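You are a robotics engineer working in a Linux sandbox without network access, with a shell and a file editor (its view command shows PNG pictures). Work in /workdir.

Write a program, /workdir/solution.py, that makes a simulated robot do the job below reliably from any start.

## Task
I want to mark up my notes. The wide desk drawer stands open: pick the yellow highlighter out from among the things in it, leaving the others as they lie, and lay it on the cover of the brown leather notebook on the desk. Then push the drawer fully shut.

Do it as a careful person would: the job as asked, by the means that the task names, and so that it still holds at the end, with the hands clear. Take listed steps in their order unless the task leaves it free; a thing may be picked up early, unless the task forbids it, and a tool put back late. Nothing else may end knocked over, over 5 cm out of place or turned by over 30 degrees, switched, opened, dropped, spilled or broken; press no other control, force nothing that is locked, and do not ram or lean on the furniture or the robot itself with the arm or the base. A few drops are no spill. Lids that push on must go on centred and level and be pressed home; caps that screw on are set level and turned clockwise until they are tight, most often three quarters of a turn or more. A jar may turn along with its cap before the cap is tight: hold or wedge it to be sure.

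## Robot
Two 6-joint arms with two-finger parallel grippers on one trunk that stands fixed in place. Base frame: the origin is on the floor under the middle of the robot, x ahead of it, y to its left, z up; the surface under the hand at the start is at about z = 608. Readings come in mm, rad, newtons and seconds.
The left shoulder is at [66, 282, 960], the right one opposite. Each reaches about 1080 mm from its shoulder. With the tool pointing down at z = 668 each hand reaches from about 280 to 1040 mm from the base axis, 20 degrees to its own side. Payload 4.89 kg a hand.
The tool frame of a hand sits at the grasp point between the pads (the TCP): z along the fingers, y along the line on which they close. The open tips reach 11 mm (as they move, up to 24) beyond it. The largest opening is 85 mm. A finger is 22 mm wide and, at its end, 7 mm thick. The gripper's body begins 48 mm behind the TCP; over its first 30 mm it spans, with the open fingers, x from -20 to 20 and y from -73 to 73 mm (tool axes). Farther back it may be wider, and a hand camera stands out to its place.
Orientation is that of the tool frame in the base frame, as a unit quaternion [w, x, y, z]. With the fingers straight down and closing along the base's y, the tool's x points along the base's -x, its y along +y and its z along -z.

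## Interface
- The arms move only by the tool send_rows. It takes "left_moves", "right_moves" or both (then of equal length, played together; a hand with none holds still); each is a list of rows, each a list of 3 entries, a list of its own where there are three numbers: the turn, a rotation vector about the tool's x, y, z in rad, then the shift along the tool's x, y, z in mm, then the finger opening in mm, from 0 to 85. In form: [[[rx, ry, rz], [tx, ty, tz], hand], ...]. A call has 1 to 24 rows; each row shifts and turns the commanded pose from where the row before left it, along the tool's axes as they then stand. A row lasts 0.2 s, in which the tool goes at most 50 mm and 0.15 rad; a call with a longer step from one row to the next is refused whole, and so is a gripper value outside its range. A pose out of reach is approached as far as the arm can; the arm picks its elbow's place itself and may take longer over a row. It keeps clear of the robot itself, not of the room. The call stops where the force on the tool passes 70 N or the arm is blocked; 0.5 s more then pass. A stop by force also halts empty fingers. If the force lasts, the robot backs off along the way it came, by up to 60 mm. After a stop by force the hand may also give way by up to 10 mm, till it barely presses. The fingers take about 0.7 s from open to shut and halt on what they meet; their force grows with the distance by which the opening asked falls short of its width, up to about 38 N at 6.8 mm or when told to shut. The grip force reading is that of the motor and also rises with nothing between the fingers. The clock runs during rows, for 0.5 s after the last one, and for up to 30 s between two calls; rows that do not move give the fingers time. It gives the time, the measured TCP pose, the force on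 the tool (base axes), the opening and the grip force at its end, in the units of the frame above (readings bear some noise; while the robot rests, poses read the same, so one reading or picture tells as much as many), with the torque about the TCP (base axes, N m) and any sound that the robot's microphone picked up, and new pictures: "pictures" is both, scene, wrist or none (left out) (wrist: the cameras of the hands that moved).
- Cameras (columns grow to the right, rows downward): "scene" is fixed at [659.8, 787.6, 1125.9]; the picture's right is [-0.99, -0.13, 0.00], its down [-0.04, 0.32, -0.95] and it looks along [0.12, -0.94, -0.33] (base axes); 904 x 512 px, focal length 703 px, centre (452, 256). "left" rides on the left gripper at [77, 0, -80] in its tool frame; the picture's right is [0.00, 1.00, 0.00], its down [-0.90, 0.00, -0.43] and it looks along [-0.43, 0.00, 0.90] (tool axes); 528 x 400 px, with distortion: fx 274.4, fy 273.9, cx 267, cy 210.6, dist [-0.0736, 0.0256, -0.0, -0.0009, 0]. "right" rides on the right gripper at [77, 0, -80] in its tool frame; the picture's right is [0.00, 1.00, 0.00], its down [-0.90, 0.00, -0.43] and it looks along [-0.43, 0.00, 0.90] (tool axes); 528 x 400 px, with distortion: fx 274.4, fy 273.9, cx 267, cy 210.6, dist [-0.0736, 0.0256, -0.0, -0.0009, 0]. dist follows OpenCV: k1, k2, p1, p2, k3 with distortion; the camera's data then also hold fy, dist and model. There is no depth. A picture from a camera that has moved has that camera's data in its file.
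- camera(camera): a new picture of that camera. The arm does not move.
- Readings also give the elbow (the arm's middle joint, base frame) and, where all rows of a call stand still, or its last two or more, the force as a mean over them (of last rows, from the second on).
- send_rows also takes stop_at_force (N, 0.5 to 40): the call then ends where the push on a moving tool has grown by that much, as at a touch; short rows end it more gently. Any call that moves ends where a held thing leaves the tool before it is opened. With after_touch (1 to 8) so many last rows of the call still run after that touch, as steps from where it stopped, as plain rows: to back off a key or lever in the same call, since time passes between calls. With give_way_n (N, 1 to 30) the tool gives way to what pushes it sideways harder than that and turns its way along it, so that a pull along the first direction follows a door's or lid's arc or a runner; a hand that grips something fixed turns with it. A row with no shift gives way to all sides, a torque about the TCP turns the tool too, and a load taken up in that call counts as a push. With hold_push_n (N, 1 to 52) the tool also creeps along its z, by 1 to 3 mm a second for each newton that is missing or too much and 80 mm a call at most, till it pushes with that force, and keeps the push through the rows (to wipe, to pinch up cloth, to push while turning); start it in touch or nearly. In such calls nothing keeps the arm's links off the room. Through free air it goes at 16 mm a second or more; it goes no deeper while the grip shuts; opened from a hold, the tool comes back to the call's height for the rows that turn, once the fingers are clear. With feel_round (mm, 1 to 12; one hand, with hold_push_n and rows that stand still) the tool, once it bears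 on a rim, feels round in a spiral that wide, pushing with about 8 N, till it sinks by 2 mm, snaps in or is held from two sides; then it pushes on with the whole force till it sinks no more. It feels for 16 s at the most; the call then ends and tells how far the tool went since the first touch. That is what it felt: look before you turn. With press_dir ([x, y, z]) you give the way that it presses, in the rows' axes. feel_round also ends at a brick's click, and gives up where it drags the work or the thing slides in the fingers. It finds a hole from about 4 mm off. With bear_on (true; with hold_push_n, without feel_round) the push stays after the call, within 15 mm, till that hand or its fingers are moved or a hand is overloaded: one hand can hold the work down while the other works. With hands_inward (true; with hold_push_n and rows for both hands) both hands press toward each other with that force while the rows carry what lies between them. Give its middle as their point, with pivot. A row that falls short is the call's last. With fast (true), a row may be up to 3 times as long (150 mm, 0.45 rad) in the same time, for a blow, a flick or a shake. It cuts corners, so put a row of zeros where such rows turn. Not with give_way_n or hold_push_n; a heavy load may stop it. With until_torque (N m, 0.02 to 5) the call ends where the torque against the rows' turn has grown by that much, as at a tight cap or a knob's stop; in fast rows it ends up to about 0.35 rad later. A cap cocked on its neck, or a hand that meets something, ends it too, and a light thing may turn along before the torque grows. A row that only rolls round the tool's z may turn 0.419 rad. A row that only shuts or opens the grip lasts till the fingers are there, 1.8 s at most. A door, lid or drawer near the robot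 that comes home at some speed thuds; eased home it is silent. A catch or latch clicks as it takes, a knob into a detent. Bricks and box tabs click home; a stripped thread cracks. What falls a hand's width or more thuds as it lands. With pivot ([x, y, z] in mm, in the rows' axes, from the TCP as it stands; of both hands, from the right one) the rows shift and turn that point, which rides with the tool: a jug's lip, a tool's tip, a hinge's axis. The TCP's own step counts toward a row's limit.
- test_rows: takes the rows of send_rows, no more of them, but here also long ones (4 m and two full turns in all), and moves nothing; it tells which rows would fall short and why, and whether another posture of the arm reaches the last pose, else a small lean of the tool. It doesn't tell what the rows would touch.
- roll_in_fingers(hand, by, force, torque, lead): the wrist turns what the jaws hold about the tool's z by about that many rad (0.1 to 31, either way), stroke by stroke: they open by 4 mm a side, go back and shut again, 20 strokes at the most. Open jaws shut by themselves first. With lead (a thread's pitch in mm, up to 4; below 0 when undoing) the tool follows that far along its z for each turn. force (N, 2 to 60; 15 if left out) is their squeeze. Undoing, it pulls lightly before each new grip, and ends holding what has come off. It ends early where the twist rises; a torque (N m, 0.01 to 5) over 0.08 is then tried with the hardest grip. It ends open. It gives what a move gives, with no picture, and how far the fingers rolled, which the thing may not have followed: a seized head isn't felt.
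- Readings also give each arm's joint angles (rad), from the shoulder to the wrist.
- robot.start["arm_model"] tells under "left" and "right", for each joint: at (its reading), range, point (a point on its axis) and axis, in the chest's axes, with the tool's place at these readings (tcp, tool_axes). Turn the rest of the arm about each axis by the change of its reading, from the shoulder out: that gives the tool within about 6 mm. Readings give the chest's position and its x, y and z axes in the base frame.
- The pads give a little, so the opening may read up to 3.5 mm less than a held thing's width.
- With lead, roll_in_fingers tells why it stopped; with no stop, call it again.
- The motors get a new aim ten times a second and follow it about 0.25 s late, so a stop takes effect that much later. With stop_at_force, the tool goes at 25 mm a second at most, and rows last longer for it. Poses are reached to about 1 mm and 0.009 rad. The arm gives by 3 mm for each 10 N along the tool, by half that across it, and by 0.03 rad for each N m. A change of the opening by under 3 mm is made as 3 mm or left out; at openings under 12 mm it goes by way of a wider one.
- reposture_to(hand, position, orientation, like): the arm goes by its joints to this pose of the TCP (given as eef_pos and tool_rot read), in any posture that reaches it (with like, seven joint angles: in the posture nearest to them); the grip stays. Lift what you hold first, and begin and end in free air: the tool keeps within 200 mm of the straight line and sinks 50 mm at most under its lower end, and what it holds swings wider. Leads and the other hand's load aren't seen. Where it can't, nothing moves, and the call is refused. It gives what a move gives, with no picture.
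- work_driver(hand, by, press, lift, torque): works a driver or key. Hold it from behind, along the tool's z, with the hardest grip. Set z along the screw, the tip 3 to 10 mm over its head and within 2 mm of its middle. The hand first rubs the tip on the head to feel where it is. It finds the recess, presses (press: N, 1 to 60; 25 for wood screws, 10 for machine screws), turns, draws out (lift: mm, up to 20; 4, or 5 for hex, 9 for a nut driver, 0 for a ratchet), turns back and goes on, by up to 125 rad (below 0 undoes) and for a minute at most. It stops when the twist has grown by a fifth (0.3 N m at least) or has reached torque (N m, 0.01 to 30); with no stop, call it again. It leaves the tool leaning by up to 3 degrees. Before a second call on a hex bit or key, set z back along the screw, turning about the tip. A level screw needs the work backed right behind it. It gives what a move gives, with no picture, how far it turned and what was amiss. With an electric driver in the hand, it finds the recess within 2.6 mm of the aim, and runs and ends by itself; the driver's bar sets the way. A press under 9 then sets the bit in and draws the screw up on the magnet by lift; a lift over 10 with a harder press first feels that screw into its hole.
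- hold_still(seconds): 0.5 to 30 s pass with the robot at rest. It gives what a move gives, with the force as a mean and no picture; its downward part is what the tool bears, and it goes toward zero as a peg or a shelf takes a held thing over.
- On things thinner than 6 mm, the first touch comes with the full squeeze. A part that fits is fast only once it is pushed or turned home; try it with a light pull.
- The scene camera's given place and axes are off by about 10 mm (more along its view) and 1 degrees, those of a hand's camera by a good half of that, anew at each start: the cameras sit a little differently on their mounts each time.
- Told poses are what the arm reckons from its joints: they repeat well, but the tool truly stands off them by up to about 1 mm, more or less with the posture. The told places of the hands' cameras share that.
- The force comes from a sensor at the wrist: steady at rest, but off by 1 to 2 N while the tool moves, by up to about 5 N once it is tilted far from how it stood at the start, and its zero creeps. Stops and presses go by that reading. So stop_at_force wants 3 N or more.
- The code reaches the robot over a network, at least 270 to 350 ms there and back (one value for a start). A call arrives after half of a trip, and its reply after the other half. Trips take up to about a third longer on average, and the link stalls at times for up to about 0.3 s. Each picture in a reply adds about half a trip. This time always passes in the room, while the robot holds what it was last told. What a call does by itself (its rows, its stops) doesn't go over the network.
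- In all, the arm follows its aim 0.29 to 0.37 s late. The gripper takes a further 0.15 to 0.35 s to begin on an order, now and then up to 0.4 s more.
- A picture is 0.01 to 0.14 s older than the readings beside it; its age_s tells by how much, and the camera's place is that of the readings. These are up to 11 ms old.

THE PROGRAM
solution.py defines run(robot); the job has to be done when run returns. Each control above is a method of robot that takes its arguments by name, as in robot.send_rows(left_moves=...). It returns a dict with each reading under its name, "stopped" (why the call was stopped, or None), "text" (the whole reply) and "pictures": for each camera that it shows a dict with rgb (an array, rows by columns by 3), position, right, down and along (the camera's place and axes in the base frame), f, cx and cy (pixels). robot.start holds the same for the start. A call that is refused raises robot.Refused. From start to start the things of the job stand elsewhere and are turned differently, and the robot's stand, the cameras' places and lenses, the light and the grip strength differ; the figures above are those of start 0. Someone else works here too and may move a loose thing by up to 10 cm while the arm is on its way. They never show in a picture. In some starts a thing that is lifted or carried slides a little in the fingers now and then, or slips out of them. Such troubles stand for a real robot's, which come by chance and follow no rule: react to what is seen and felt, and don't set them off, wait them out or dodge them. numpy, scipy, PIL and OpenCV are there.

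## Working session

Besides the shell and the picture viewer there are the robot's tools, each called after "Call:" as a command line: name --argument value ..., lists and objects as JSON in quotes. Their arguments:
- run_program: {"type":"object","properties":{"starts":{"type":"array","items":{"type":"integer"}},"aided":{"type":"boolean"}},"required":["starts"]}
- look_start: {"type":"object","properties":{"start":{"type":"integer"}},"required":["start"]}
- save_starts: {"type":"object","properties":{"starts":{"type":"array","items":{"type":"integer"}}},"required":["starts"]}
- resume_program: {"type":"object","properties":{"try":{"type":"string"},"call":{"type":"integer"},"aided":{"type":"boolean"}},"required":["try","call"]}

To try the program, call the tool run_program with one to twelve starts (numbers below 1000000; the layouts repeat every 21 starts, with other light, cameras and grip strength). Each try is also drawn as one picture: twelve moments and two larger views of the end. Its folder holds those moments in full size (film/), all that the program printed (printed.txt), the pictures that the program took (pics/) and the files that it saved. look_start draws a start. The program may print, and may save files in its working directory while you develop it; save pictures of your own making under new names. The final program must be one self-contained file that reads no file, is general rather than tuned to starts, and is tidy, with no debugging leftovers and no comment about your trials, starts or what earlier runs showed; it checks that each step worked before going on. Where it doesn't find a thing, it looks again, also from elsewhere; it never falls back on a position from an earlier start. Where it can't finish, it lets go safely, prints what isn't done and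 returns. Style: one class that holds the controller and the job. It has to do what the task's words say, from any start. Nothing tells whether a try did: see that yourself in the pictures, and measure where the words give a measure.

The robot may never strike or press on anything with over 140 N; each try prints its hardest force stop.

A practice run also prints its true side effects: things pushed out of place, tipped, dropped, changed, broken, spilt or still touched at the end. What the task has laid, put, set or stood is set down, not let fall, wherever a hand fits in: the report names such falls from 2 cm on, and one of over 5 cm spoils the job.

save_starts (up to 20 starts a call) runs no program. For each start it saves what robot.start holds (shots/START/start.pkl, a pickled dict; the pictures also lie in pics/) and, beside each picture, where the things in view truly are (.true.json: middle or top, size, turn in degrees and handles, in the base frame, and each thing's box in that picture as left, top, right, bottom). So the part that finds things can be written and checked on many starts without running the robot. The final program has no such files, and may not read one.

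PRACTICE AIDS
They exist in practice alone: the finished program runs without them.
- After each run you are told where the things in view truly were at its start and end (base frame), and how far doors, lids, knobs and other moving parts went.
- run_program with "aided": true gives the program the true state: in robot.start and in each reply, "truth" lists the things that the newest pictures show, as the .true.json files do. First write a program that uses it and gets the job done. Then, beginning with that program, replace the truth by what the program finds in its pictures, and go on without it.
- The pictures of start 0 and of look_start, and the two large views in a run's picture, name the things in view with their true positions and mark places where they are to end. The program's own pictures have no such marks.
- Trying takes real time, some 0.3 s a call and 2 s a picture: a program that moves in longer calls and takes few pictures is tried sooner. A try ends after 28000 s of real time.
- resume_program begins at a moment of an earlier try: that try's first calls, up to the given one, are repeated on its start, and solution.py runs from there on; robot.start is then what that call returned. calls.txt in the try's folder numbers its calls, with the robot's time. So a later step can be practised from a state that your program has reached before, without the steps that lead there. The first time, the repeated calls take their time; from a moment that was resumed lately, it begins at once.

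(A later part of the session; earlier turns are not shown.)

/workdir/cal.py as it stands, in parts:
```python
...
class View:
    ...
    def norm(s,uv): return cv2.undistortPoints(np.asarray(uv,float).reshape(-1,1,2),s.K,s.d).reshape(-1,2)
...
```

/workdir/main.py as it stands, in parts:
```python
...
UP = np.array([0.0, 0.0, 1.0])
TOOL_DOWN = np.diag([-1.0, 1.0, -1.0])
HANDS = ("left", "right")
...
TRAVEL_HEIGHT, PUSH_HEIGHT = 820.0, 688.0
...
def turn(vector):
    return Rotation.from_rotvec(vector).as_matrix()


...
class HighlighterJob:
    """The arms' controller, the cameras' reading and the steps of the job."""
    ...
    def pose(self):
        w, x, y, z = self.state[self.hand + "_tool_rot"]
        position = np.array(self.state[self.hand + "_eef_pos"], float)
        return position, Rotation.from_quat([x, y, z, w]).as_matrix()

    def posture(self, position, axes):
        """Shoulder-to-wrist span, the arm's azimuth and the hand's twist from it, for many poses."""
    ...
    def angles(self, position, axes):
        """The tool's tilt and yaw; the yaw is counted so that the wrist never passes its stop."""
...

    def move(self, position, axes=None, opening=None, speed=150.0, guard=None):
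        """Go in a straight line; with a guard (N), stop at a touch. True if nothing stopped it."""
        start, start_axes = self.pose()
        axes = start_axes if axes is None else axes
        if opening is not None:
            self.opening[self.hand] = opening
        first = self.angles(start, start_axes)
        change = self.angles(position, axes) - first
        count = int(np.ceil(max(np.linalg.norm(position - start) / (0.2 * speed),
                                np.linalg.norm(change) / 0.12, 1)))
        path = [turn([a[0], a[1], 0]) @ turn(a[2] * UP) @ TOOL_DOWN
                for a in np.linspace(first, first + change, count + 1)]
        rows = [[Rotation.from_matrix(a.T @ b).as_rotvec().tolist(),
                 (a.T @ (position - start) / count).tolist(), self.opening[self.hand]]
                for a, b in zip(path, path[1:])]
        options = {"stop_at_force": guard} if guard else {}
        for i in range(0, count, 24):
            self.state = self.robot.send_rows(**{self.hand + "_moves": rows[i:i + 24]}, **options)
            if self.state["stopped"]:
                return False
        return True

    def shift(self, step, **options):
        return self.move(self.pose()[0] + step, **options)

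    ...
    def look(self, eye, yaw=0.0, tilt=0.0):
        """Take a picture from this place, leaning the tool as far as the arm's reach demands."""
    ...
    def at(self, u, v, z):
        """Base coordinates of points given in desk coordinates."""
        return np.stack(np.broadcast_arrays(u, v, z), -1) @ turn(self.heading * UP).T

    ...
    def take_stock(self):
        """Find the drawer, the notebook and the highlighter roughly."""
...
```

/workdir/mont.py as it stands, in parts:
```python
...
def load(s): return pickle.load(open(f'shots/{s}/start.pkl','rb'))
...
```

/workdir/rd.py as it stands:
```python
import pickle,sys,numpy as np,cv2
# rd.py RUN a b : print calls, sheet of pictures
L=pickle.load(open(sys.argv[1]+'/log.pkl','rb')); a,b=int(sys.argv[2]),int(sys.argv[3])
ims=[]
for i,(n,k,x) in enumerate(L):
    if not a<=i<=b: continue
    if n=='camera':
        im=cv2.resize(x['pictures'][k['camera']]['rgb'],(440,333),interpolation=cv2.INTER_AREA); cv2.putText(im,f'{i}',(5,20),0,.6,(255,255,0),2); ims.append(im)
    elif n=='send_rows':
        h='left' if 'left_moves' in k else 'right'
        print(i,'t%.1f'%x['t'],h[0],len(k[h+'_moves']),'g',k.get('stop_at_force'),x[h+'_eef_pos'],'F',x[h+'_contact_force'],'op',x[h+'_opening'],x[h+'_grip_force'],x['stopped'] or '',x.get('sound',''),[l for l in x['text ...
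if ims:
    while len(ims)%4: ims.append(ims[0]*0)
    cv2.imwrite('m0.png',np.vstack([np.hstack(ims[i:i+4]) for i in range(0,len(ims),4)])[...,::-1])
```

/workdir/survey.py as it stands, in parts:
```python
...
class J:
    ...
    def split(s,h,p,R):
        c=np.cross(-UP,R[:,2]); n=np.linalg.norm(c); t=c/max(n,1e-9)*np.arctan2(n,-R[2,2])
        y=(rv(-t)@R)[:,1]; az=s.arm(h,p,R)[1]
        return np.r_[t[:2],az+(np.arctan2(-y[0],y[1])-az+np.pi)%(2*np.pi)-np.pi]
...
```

```bash
cd /workdir && python3 rd.py runs/006_start3 19 26 v; python3 rd.py runs/006_start3 60 72 v;python3 rd.py runs/006_start3 108 118 v; python3 - <<'EOF'
import pickle
L=pickle.load(open('/workdir/runs/006_start3/log.pkl','rb'))
for i in (65,66,67,68,69,70,115,116,117):
    if L[i][0]=='send_rows': print(i,L[i][2]['left_joint angles'],L[i][2]['right_joint angles'])
print(L[0][2]['arm_model']['left']['range'])
print(L[116][2]['text'])
EOF
```

```text
19 t45.1 l 7 g None [495.7, 395.6, 819.7] F [0.4, -0.3, -0.2] op 0.0 28.1   []
20 t49.9 l 19 g 5 [496.7, 395.3, 728.6] F [0.5, -0.2, -0.8] op 0.0 27.4   []
21 t53.1 l 11 g None [481.7, 380.4, 729.1] F [7.9, 9.0, -0.3] op 0.0 25.1   []
22 t57.3 l 16 g 15 [436.3, 334.5, 729.3] F [9.3, 6.9, -0.4] op 0.0 25.1   []
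23 t58.9 l 3 g None [445.9, 345.1, 729.1] F [0.5, -0.7, -0.4] op 0.0 28.8   []
24 t61.0 l 6 g None [445.7, 344.9, 820.3] F [0.6, -0.6, -1.0] op 0.0 28.1   []
25 t64.8 l 14 g None [721.2, 579.2, 997.9] F [0.5, -1.1, -1.0] op 85.1 0.0   []
60 t137.9 l 5 g None [668.8, 647.5, 829.6] F [0.6, -1.0, -0.9] op 32.6 0.0   []
61 t141.7 l 14 g None [660.9, 611.8, 998.0] F [0.8, -0.6, -0.3] op 85.1 0.2   []
63 t146.3 l 13 g None [439.5, 338.9, 919.6] F [0.6, -0.7, -0.1] op 85.1 0.0   []
65 t149.8 l 10 g None [382.1, 274.0, 836.0] F [0.6, -2.4, -3.3] op 0.0 26.6   []
66 t151.1 l 1 g None [378.8, 268.7, 828.7] F [-0.1, -2.2, -3.7] op 0.0 26.9   []
67 t154.9 l 24 g 8 [378.8, 269.2, 762.2] F [-0.3, -2.4, -3.2] op 0.0 26.8   []
68 t156.1 l 4 g 8 [378.8, 269.2, 762.3] F [-0.5, -2.5, -3.2] op 0.0 26.1   []
69 t161.9 l 24 g None [378.8, 269.2, 762.3] F [-0.2, -2.5, -3.2] op 0.0 26.0   []
70 t163.9 l 5 g None [378.8, 269.2, 762.3] F [-0.4, -2.2, -3.1] op 0.0 26.2   []
71 t165.1 l 24 g 18 [378.8, 269.2, 762.3] F [-0.5, -2.0, -3.4] op 0.0 26.8   []
72 t166.3 l 24 g 18 [378.8, 269.2, 762.3] F [-0.4, -2.0, -3.5] op 0.0 26.5   []
108 t209.7 l 1 g None [378.8, 269.2, 762.3] F [-0.5, -2.4, -3.1] op 0.0 26.9   []
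109 t210.9 l 1 g None [378.8, 269.2, 762.3] F [-0.3, -2.1, -3.1] op 0.0 26.3   []
110 t212.1 l 1 g None [378.8, 269.2, 762.3] F [-0.3, -2.3, -3.1] op 0.0 25.8   []
111 t213.3 l 1 g None [378.8, 269.2, 762.3] F [-0.5, -2.4, -3.2] op 0.0 26.9   []
112 t214.5 l 1 g None [378.8, 269.2, 762.3] F [-0.6, -2.3, -3.1] op 0.0 26.3   []
113 t215.7 l 1 g None [378.8, 269.2, 762.3] F [-0.3, -2.4, -3.0] op 0.0 26.2   []
114 t216.9 l 1 g None [378.8, 269.2, 762.3] F [-0.1, -2.2, -3.1] op 0.0 26.8   []
115 t218.6 l 4 g None [364.5, 255.1, 762.3] F [-0.7, -2.3, -2.7] op 0.0 26.7   []
116 t220.2 l 7 g None [355.0, 244.8, 736.4] F [-0.7, -2.5, -2.5] op 0.0 26.3   []
117 t221.5 l 5 g None [355.0, 244.9, 736.6] F [-0.7, -2.4, -2.4] op 0.0 26.7   []
118 t223.7 l 6 g None [354.8, 245.9, 819.6] F [-0.7, -2.2, -3.3] op 0.0 26.5   []
65 [0.635, 0.553, 0.0, 2.604, 3.421, 2.604, 1.272] [-0.707, -0.284, 0.0, 1.92, 1.637, 1.573, -0.709]
66 [0.682, 0.635, 0.0, 2.581, 3.43, 2.688, 1.332] [-0.707, -0.284, 0.0, 1.92, 1.637, 1.573, -0.707]
67 [0.681, 0.913, 0.0, 2.524, 3.649, 2.688, 1.33] [-0.707, -0.284, 0.0, 1.92, 1.637, 1.573, -0.709]
68 [0.682, 0.913, 0.0, 2.524, 3.649, 2.688, 1.33] [-0.707, -0.284, 0.0, 1.92, 1.637, 1.573, -0.709]
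69 [0.682, 0.913, 0.0, 2.524, 3.649, 2.688, 1.33] [-0.707, -0.284, 0.0, 1.92, 1.637, 1.573, -0.709]
70 [0.682, 0.913, 0.0, 2.524, 3.649, 2.688, 1.33] [-0.707, -0.284, 0.0, 1.92, 1.637, 1.573, -0.709]
115 [0.744, 0.86, 0.0, 2.525, 3.475, 2.698, 1.47] [-0.707, -0.284, 0.0, 1.92, 1.637, 1.573, -0.709]
116 [0.785, 0.92, 0.0, 2.494, 3.412, 2.7, 1.569] [-0.707, -0.284, 0.0, 1.92, 1.637, 1.573, -0.709]
117 [0.785, 0.918, 0.0, 2.496, 3.412, 2.7, 1.569] [-0.707, -0.284, 0.0, 1.92, 1.637, 1.573, -0.709]
[[-2.96706, 2.96706], [-1.65806, 1.95477], [0.0, 0.0], [0.03491, 2.86234], [-1.15192, 4.76475], [-2.96706, 2.96706], [-3.05433, 3.05433]]
t: 220.2
left_eef_pos: [355.0, 244.8, 736.4]
left_tool_rot: [0.494, -0.322, 0.781, 0.206]
left_contact_force: [-0.7, -2.5, -2.5]
left_moment: [0.39, -0.27, 0.17]
left_opening: 0.0
left_grip_force: 26.3
left_joint angles: [0.785, 0.92, 0.0, 2.494, 3.412, 2.7, 1.569]
left_elbow: [294.0, 175.8, 1218.0]
left hand out of reach, approached as far as the arm can: row 3 (row 3: the arm would meet the robot's body; short by 6.0 mm and 0.0 rad)
right_eef_pos: [429.8, -560.2, 1100.8]
right_tool_rot: [0.001, 0.0, 1.0, -0.001]
right_contact_force: [-0.3, 0.6, 0.1]
right_moment: [-0.09, -0.04, -0.01]
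right_opening: 85.1
right_grip_force: 0.1
right_joint angles: [-0.707, -0.284, 0.0, 1.92, 1.637, 1.573, -0.709]
right_elbow: [-25.7, -336.9, 1367.9]
left joints allow a turn about the tool's z of: [4.538, -1.396]
chest position: [0.1, -0.1, 959.9]
chest axes: [[1.0, 0.0, 0.0], [0.0, 1.0, 0.0], [0.0, 0.0, 1.0]]
```

View /workdir/runs/006_start3/film.png

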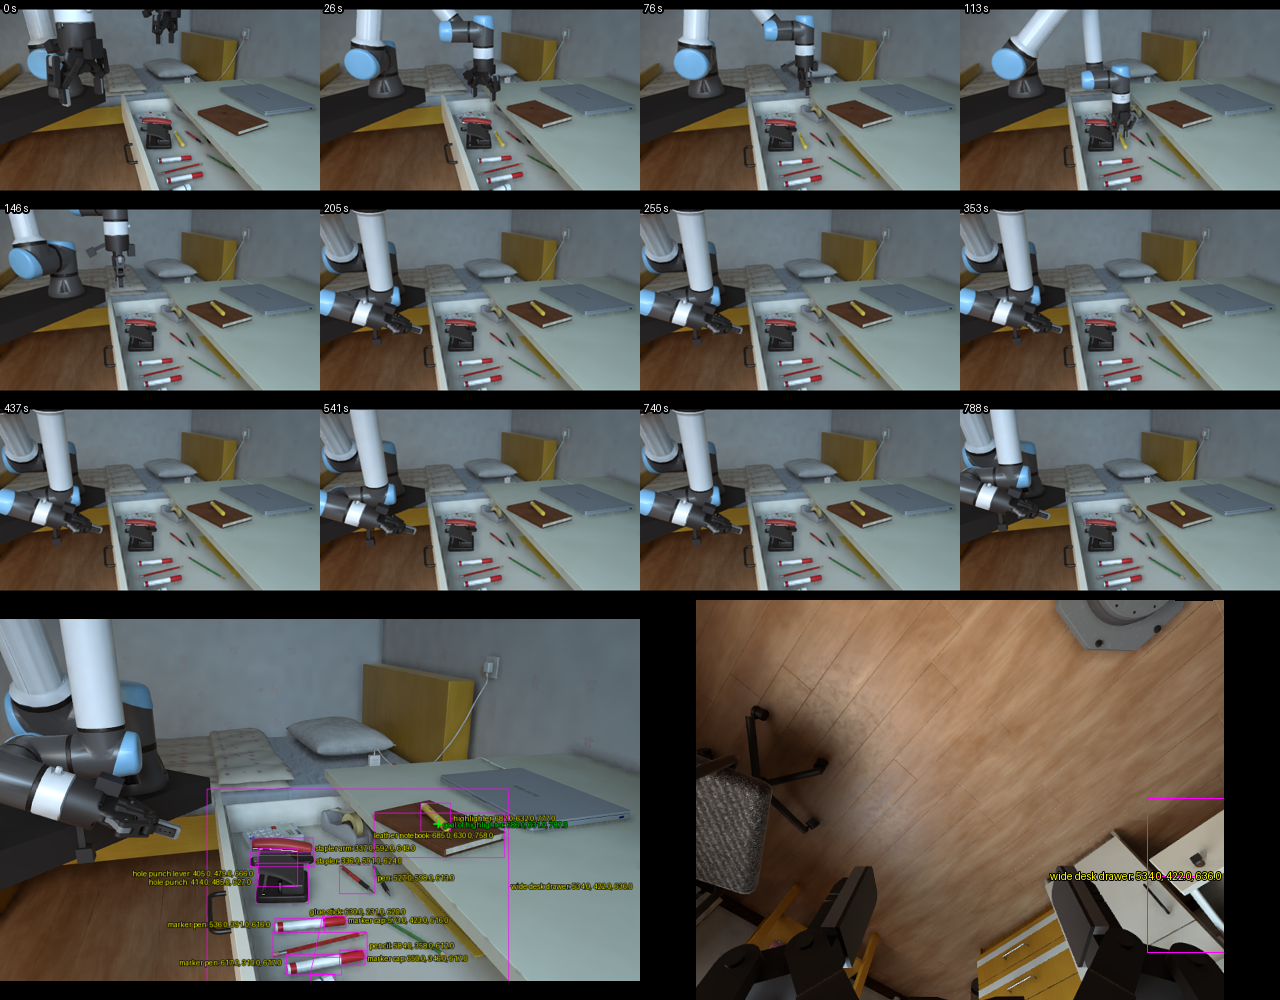

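```bash
cd /workdir && python3 - <<'EOF'
s=open('main.py').read()
a=s.index("    def move(self"); b=s.index("    def shift(self")
s=s[:a]+'''    def rows(self, start, goal, step, swing):
        """Rows for a straight line between two poses, none longer than step or turning over swing."""
        first, way = self.angles(*start), goal[0] - start[0]
        change = self.angles(*goal) - first
        count = int(np.ceil(max(np.linalg.norm(way) / step, np.linalg.norm(change) / swing, 1)))
        path = [turn([a[0], a[1], 0]) @ turn(a[2] * UP) @ TOOL_DOWN
                for a in np.linspace(first, first + change, count + 1)]
        return [[Rotation.from_matrix(a.T @ b).as_rotvec().tolist(), (a.T @ way / count).tolist(),
                 self.opening[self.hand]] for a, b in zip(path, path[1:])]

    def move(self, position, axes=None, opening=None, speed=150.0, guard=None):
        """Go in a straight line; with a guard (N), stop at a touch. True if nothing stopped it."""
        if opening is not None:
            self.opening[self.hand] = opening
        rows = self.rows(self.pose(), (position, self.pose()[1] if axes is None else axes), 0.2 * speed, 0.12)
        options = {"stop_at_force": guard} if guard else {}
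        for i in range(0, len(rows), 24):
            self.state = self.robot.send_rows(**{self.hand + "_moves": rows[i:i + 24]}, **options)
            if self.state["stopped"]:
                return False
        return True

'''+s[b:]
open('main.py','w').write(s)
EOF
cat main.py - > solution.py <<'EOF'

def run(robot):
    j=HighlighterJob(robot); j.take_stock(); j.front-=75
    j.look(j.at(j.front-60,j.middle,1000))
    shown=set()
    for hand in HANDS:
      j.hand=hand
      for t0 in (0.2,0.35,0.6,0.96):
        out=[]
        for aside in (-300,-200,-100,0,100,200,300):
            def pp(u,tilt):
                axes = turn(-tilt * j.at(0, 1, 0)) @ turn(j.heading * UP) @ TOOL_DOWN
                return j.at(u, j.middle + aside, PUSH_HEIGHT) - axes @ [-10, 0, 24],axes
            f=j.front-18
            a=pp(f-30,t0); P=[j.pose(),(a[0]+140*UP,a[1]),a,pp(f+230,0.96),pp(f+335,0.96)]
            rows=sum((j.rows(p,q,1000,0.6) for p,q in zip(P,P[1:])),[])
            r=robot.test_rows(**{hand+'_moves':rows})
            key=r['text'][:25]
            if key not in shown and len(shown)<4: shown.add(key); print({k:v for k,v in r.items()})
            out.append((round(float(j.posture(*P[1])[0])),round(float(j.posture(*P[-1])[0])),'short' in r['text'].split('\n')[0] and 'X' or 'ok',len(r['text'])))
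        print(hand,t0,out)
EOF
```

```text
(no output)
```

Call:
run_program --starts '[3]' --aided true

```text
start 3: the program ran to its end; ended at 30 s after 60 calls; force stops 0; side effects: none; picture: runs/007_start3/film.png
truly, at the start (base frame, mm): highlighter middle [532.0, 601.0, 616.0], turned -47.0 degrees; leather notebook middle [746.0, 602.0, 758.0], turned 61.0 degrees; wide desk drawer middle [587.0, 475.0, 636.0], slid to 260.0 (shut 0.0, open 340.0); wide desk drawer key middle [792.0, 65.0, 685.0], turned to -0.0 degrees (shut 0.0, open 90.0); hole punch lever middle [458.0, 532.0, 666.0], turned to -0.0 degrees (shut 0.0, open 16.0); notebook cover middle [747.0, 603.0, 767.0], turned to -0.0 degrees (shut 0.0, open 170.0); stapler arm middle [390.0, 644.0, 649.0], turned to -0.0 degrees (shut 0.0, open 9.0); hole punch middle [466.0, 538.0, 627.0], turned -57.0 degrees; glue stick middle [683.0, 284.0, 620.0], turned -30.0 degrees; stapler middle [389.0, 644.0, 624.0], turned 36.0 degrees; pen middle [580.0, 651.0, 613.0], turned -31.0 degrees; marker pen middle [589.0, 444.0, 616.0], turned 131.0 degrees; marker cap middle [625.0, 476.0, 616.0], turned 131.0 degrees
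truly, at the end (base frame, mm): highlighter middle [532.0, 601.0, 616.0], turned -47.0 degrees; leather notebook middle [746.0, 602.0, 758.0], turned 61.0 degrees; wide desk drawer middle [587.0, 475.0, 636.0], slid to 260.0 (shut 0.0, open 340.0); hole punch lever middle [458.0, 532.0, 666.0], turned to -0.0 degrees (shut 0.0, open 16.0); marker pen middle [589.0, 444.0, 616.0], turned 131.0 degrees; hole punch middle [466.0, 538.0, 627.0], turned -57.0 degrees; pencil middle [636.0, 410.0, 612.0], turned 53.0 degrees; marker pen middle [670.0, 363.0, 616.0], turned 138.0 degrees; marker cap middle [625.0, 476.0, 616.0], turned 131.0 degrees; glue stick middle [683.0, 284.0, 620.0], turned -30.0 degrees; marker cap middle [702.0, 399.0, 616.0], turned 138.0 degrees; stapler arm middle [390.0, 644.0, 649.0], turned to -0.0 degrees (shut 0.0, open 9.0); notebook cover middle [747.0, 603.0, 767.0], turned to -0.0 degrees (shut 0.0, open 170.0); stapler middle [389.0, 644.0, 624.0], turned 36.0 degrees
truly, parts that move: wide desk drawer slides from 0 (shut) to 340 (open) mm: 260 at the start, 260 to 260 on the way, 260 at the end; wide desk drawer key turns from 0 (shut) to 90 (open) degrees: -0 at the start, -0 to -0 on the way, -0 at the end; hole punch lever turns from 0 (shut) to 16 (open) degrees: -0 at the start, -0 to -0 on the way, -0 at the end; notebook cover turns from 0 (shut) to 170 (open) degrees: -0 at the start, -0 to -0 on the way, -0 at the end; stapler arm turns from 0 (shut) to 9 (open) degrees: -0 at the start, -0 to -0 on the way, -0 at the end
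 -0.71, 0.0], 'now': 260.0, 'shut_open': [0.0, 340.0]}, {'name': 'hole punch lever', 'centre': [458.0, 532.0, 666.0], 'handles': [[436.0, 518.0, 680.0]], 'moves': 'turns', 'axis': [0.54, -0.84, 0.0], 'pivot': [491.0, 553.0, 642.0], 'now': -0.0, 'shut_open': [0.0, 16.0]}, {'name': 'marker pen', 'centre': [589.0, 444.0, 616.0], 'size': [17.0, 17.0, 120.0], 'yaw': 131.0, 'tilt': 90, 'foot_top_z': [606.0, 627.0]}, {'name': 'hole punch', 'centre': [466.0, 538.0, 627.0], 'size': [115.0, 105.0, 38.0], 'yaw': -57.0, 'tilt': 0, 'foot_top_z': [608.0, 646.0]}, {'name': 'pencil', 'centre': [636.0, 410.0, 612.0], 'size': [172.0, 8.0, 8.0], 'yaw': 53.0, 'tilt': 0, 'foot_top_z': [608.0, 616.0]}, {'name': 'marker pen', 'centre': [670.0, 363.0, 616.0], 'size': [17.0, 17.0, 120.0], 'yaw': 138.0, 'tilt': 90, 'foot_top_z': [606.0, 627.0]}, {'name': 'marker cap', 'centre': [625.0, 476.0, 616.0], 'size': [17.0, 17.0, 40.0], 'yaw': 131.0, 'tilt': 90, 'foot_top_z': [606.0, 627.0]}, {'name': 'glue stick', 'centre': [683.0, 284.0, 620.0], 'size': [25.0, 24.0, 97.0], 'yaw': -30.0, 'tilt': 90, 'foot_top_z': [608.0, 632.0]}, {'name': 'marker cap', 'centre': [702.0, 399.0, 616.0], 'size': [17.0, 17.0, 40.0], 'yaw': 138.0, 'tilt': 90, 'foot_top_z': [606.0, 627.0]}, {'name': 'stapler arm', 'centre': [390.0, 644.0, 649.0], 'handles': [[356.0, 620.0, 664.0]], 'moves': 'turns', 'axis': [0.59, -0.81, 0.0], 'pivot': [436.0, 678.0, 632.0], 'now': -0.0, 'shut_open': [0.0, 9.0]}, {'name': 'notebook cover', 'centre': [747.0, 603.0, 767.0], 'handles': [[783.0, 668.0, 767.0]], 'moves': 'turns', 'axis': [0.87, -0.49, 0.0], 'pivot': [711.0, 538.0, 767.0], 'now': -0.0, 'shut_open': [0.0, 170.0]}, {'name': 'stapler', 'centre': [389.0, 644.0, 624.0], 'size': [150.0, 38.0, 32.0], 'yaw': 36.0, 'tilt': 0, 'foot_top_z': [608.0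, 640.0]}], 'pictures': {}}
right 0.2 [(579, 843, 'X', 165), (582, 845, 'X', 165), (599, 858, 'X', 165), (630, 881, 'X', 166), (672, 914, 'X', 170), (724, 954, 'X', 170), (785, 1002, 'X', 171)]
right 0.35 [(540, 843, 'X', 165), (543, 845, 'X', 165), (562, 858, 'X', 165), (594, 881, 'X', 144), (638, 914, 'X', 145), (693, 954, 'X', 170), (756, 1002, 'X', 171)]
right 0.6 [(487, 843, 'X', 165), (491, 845, 'X', 165), (511, 858, 'X', 165), (546, 881, 'X', 144), (594, 914, 'X', 164), (651, 954, 'X', 168), (717, 1002, 'X', 168)]
right 0.96 [(448, 843, 'X', 165), (454, 845, 'X', 165), (476, 858, 'X', 165), (515, 881, 'X', 162), (565, 914, 'X', 166), (626, 954, 'X', 168), (694, 1002, 'X', 168)]
```

```bash
cd /workdir && sed -e "s/'truth'.*//" runs/007_start3/printed.txt | cut -c1-700
```

```text
{'stopped': None, 'text': 'every row is in reach', 'every row is in reach': '', 
{'stopped': None, 'text': "left hand would fall short: row 1, 2, 3, 4, 5 (row 1: the arm would meet the robot's body; short by 3.0 mm and 0.0 rad; another posture of the arm reaches the last pose)", 'left hand would fall short': "row 1, 2, 3, 4, 5 (row 1: the arm would meet the robot's body; short by 3.0 mm and 0.0 rad; another posture of the arm reaches the last pose)", 
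left 0.2 [(531, 630, 'ok', 21), (433, 549, 'ok', 21), (335, 474, 'ok', 21), (239, 407, 'ok', 21), (151, 352, 'X', 169), (110, 310, 'X', 172), (157, 287, 'X', 254)]
left 0.35 [(524, 630, 'ok', 21), (424, 549, 'ok', 21), (324, 474, 'ok', 21), (224, 407, 'ok', 21), (127, 352, 'X', 172), (115, 310, 'X', 172), (139, 287, 'X', 254)]
left 0.6 [(517, 630, 'ok', 21), (415, 549, 'ok', 21), (313, 474, 'ok', 21), (208, 407, 'ok', 21), (100, 352, 'X', 169), (87, 310, 'X', 170), (89, 287, 'X', 251)]
left 0.96 [(517, 630, 'ok', 21), (415, 549, 'ok', 21), (313, 474, 'ok', 21), (210, 407, 'X', 164), (106, 352, 'X', 169), (54, 310, 'X', 172), (95, 287, 'X', 253)]
{'stopped': None, 'text': 'right hand would fall short: row 6 (row 6: joint 3 at its end (1 is at the shoulder); short by 26.0 mm and 0.0 rad; no clear posture reaches the last pose from here)', 'right hand would fall short': 'row 6 (row 6: joint 3 at its end (1 is at the shoulder); short by 26.0 mm and 0.0 rad; no clear posture reaches the last pose from here)', 
right 0.2 [(579, 843, 'X', 165), (582, 845, 'X', 165), (599, 858, 'X', 165), (630, 881, 'X', 166), (672, 914, 'X', 170), (724, 954, 'X', 170), (785, 1002, 'X', 171)]
right 0.35 [(540, 843, 'X', 165), (543, 845, 'X', 165), (562, 858, 'X', 165), (594, 881, 'X', 144), (638, 914, 'X', 145), (693, 954, 'X', 170), (756, 1002, 'X', 171)]
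right 0.6 [(487, 843, 'X', 165), (491, 845, 'X', 165), (511, 858, 'X', 165), (546, 881, 'X', 144), (594, 914, 'X', 164), (651, 954, 'X', 168), (717, 1002, 'X', 168)]
right 0.96 [(448, 843, 'X', 165), (454, 845, 'X', 165), (476, 858, 'X', 165), (515, 881, 'X', 162), (565, 914, 'X', 166), (626, 954, 'X', 168), (694, 1002, 'X', 168)]
```

```bash
cd /workdir && wc -l main.py solution.py && sed -n 96,150p main.py && ls runs
```

```text
  897 main.py
  918 solution.py
 1815 total
        return (span > SPAN_MIN) & (span < SPAN_MAX) & (abs(twist) < TWIST_MAX)

    def angles(self, position, axes):
        """The tool's tilt and yaw; the yaw is counted so that the wrist never passes its stop."""
        normal = np.cross(-UP, axes[:, 2])
        sine = max(np.linalg.norm(normal), 1e-9)
        tilt = normal / sine * np.arctan2(sine, -axes[2, 2])
        closing = (turn(-tilt) @ axes)[:, 1]
        _, azimuth, twist = self.posture(position, axes)
        around = azimuth + twist
        return np.array([*tilt[:2], around + wrap(np.arctan2(-closing[0], closing[1]) - around)])

    def rows(self, start, goal, step, swing):
        """Rows for a straight line between two poses, none longer than step or turning over swing."""
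        first, way = self.angles(*start), goal[0] - start[0]
        change = self.angles(*goal) - first
        count = int(np.ceil(max(np.linalg.norm(way) / step, np.linalg.norm(change) / swing, 1)))
        path = [turn([a[0], a[1], 0]) @ turn(a[2] * UP) @ TOOL_DOWN
                for a in np.linspace(first, first + change, count + 1)]
        return [[Rotation.from_matrix(a.T @ b).as_rotvec().tolist(), (a.T @ way / count).tolist(),
                 self.opening[self.hand]] for a, b in zip(path, path[1:])]

    def move(self, position, axes=None, opening=None, speed=150.0, guard=None):
        """Go in a straight line; with a guard (N), stop at a touch. True if nothing stopped it."""
        if opening is not None:
            self.opening[self.hand] = opening
        rows = self.rows(self.pose(), (position, self.pose()[1] if axes is None else axes), 0.2 * speed, 0.12)
        options = {"stop_at_force": guard} if guard else {}
        for i in range(0, len(rows), 24):
            self.state = self.robot.send_rows(**{self.hand + "_moves": rows[i:i + 24]}, **options)
            if self.state["stopped"]:
                return False
        return True

    def shift(self, step, **options):
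        return self.move(self.pose()[0] + step, **options)

    def go(self, position, axes=None, **options):
        """Move through free air and make sure of having arrived."""
        for _ in range(2):
            need(self.move(position, axes, **options), f"a move ended early: {self.state['stopped']}")
            if np.linalg.norm(self.pose()[0] - position) < 3:
                return
        need(np.linalg.norm(self.pose()[0] - position) < 12, "the hand fell short of its aim")

    def rise(self):
        height = self.pose()[0][2]
        if height < TRAVEL_HEIGHT - 8:
            need(self.shift((TRAVEL_HEIGHT - height) * UP, speed=80), "the hand could not rise")

    def grip(self, opening):
        self.shift(0 * UP, opening=opening)

    def holding(self):
        return self.opening[self.hand] == 0 and 11 < self.state[self.hand + "_opening"] < 21
002_start4
003_start4
004_start0
004_start1
004_start11
004_start3
004_start5
004_start6
004_start8
004_start9
005_start4
006_start0
006_start1
006_start2
006_start3
007_start3
```

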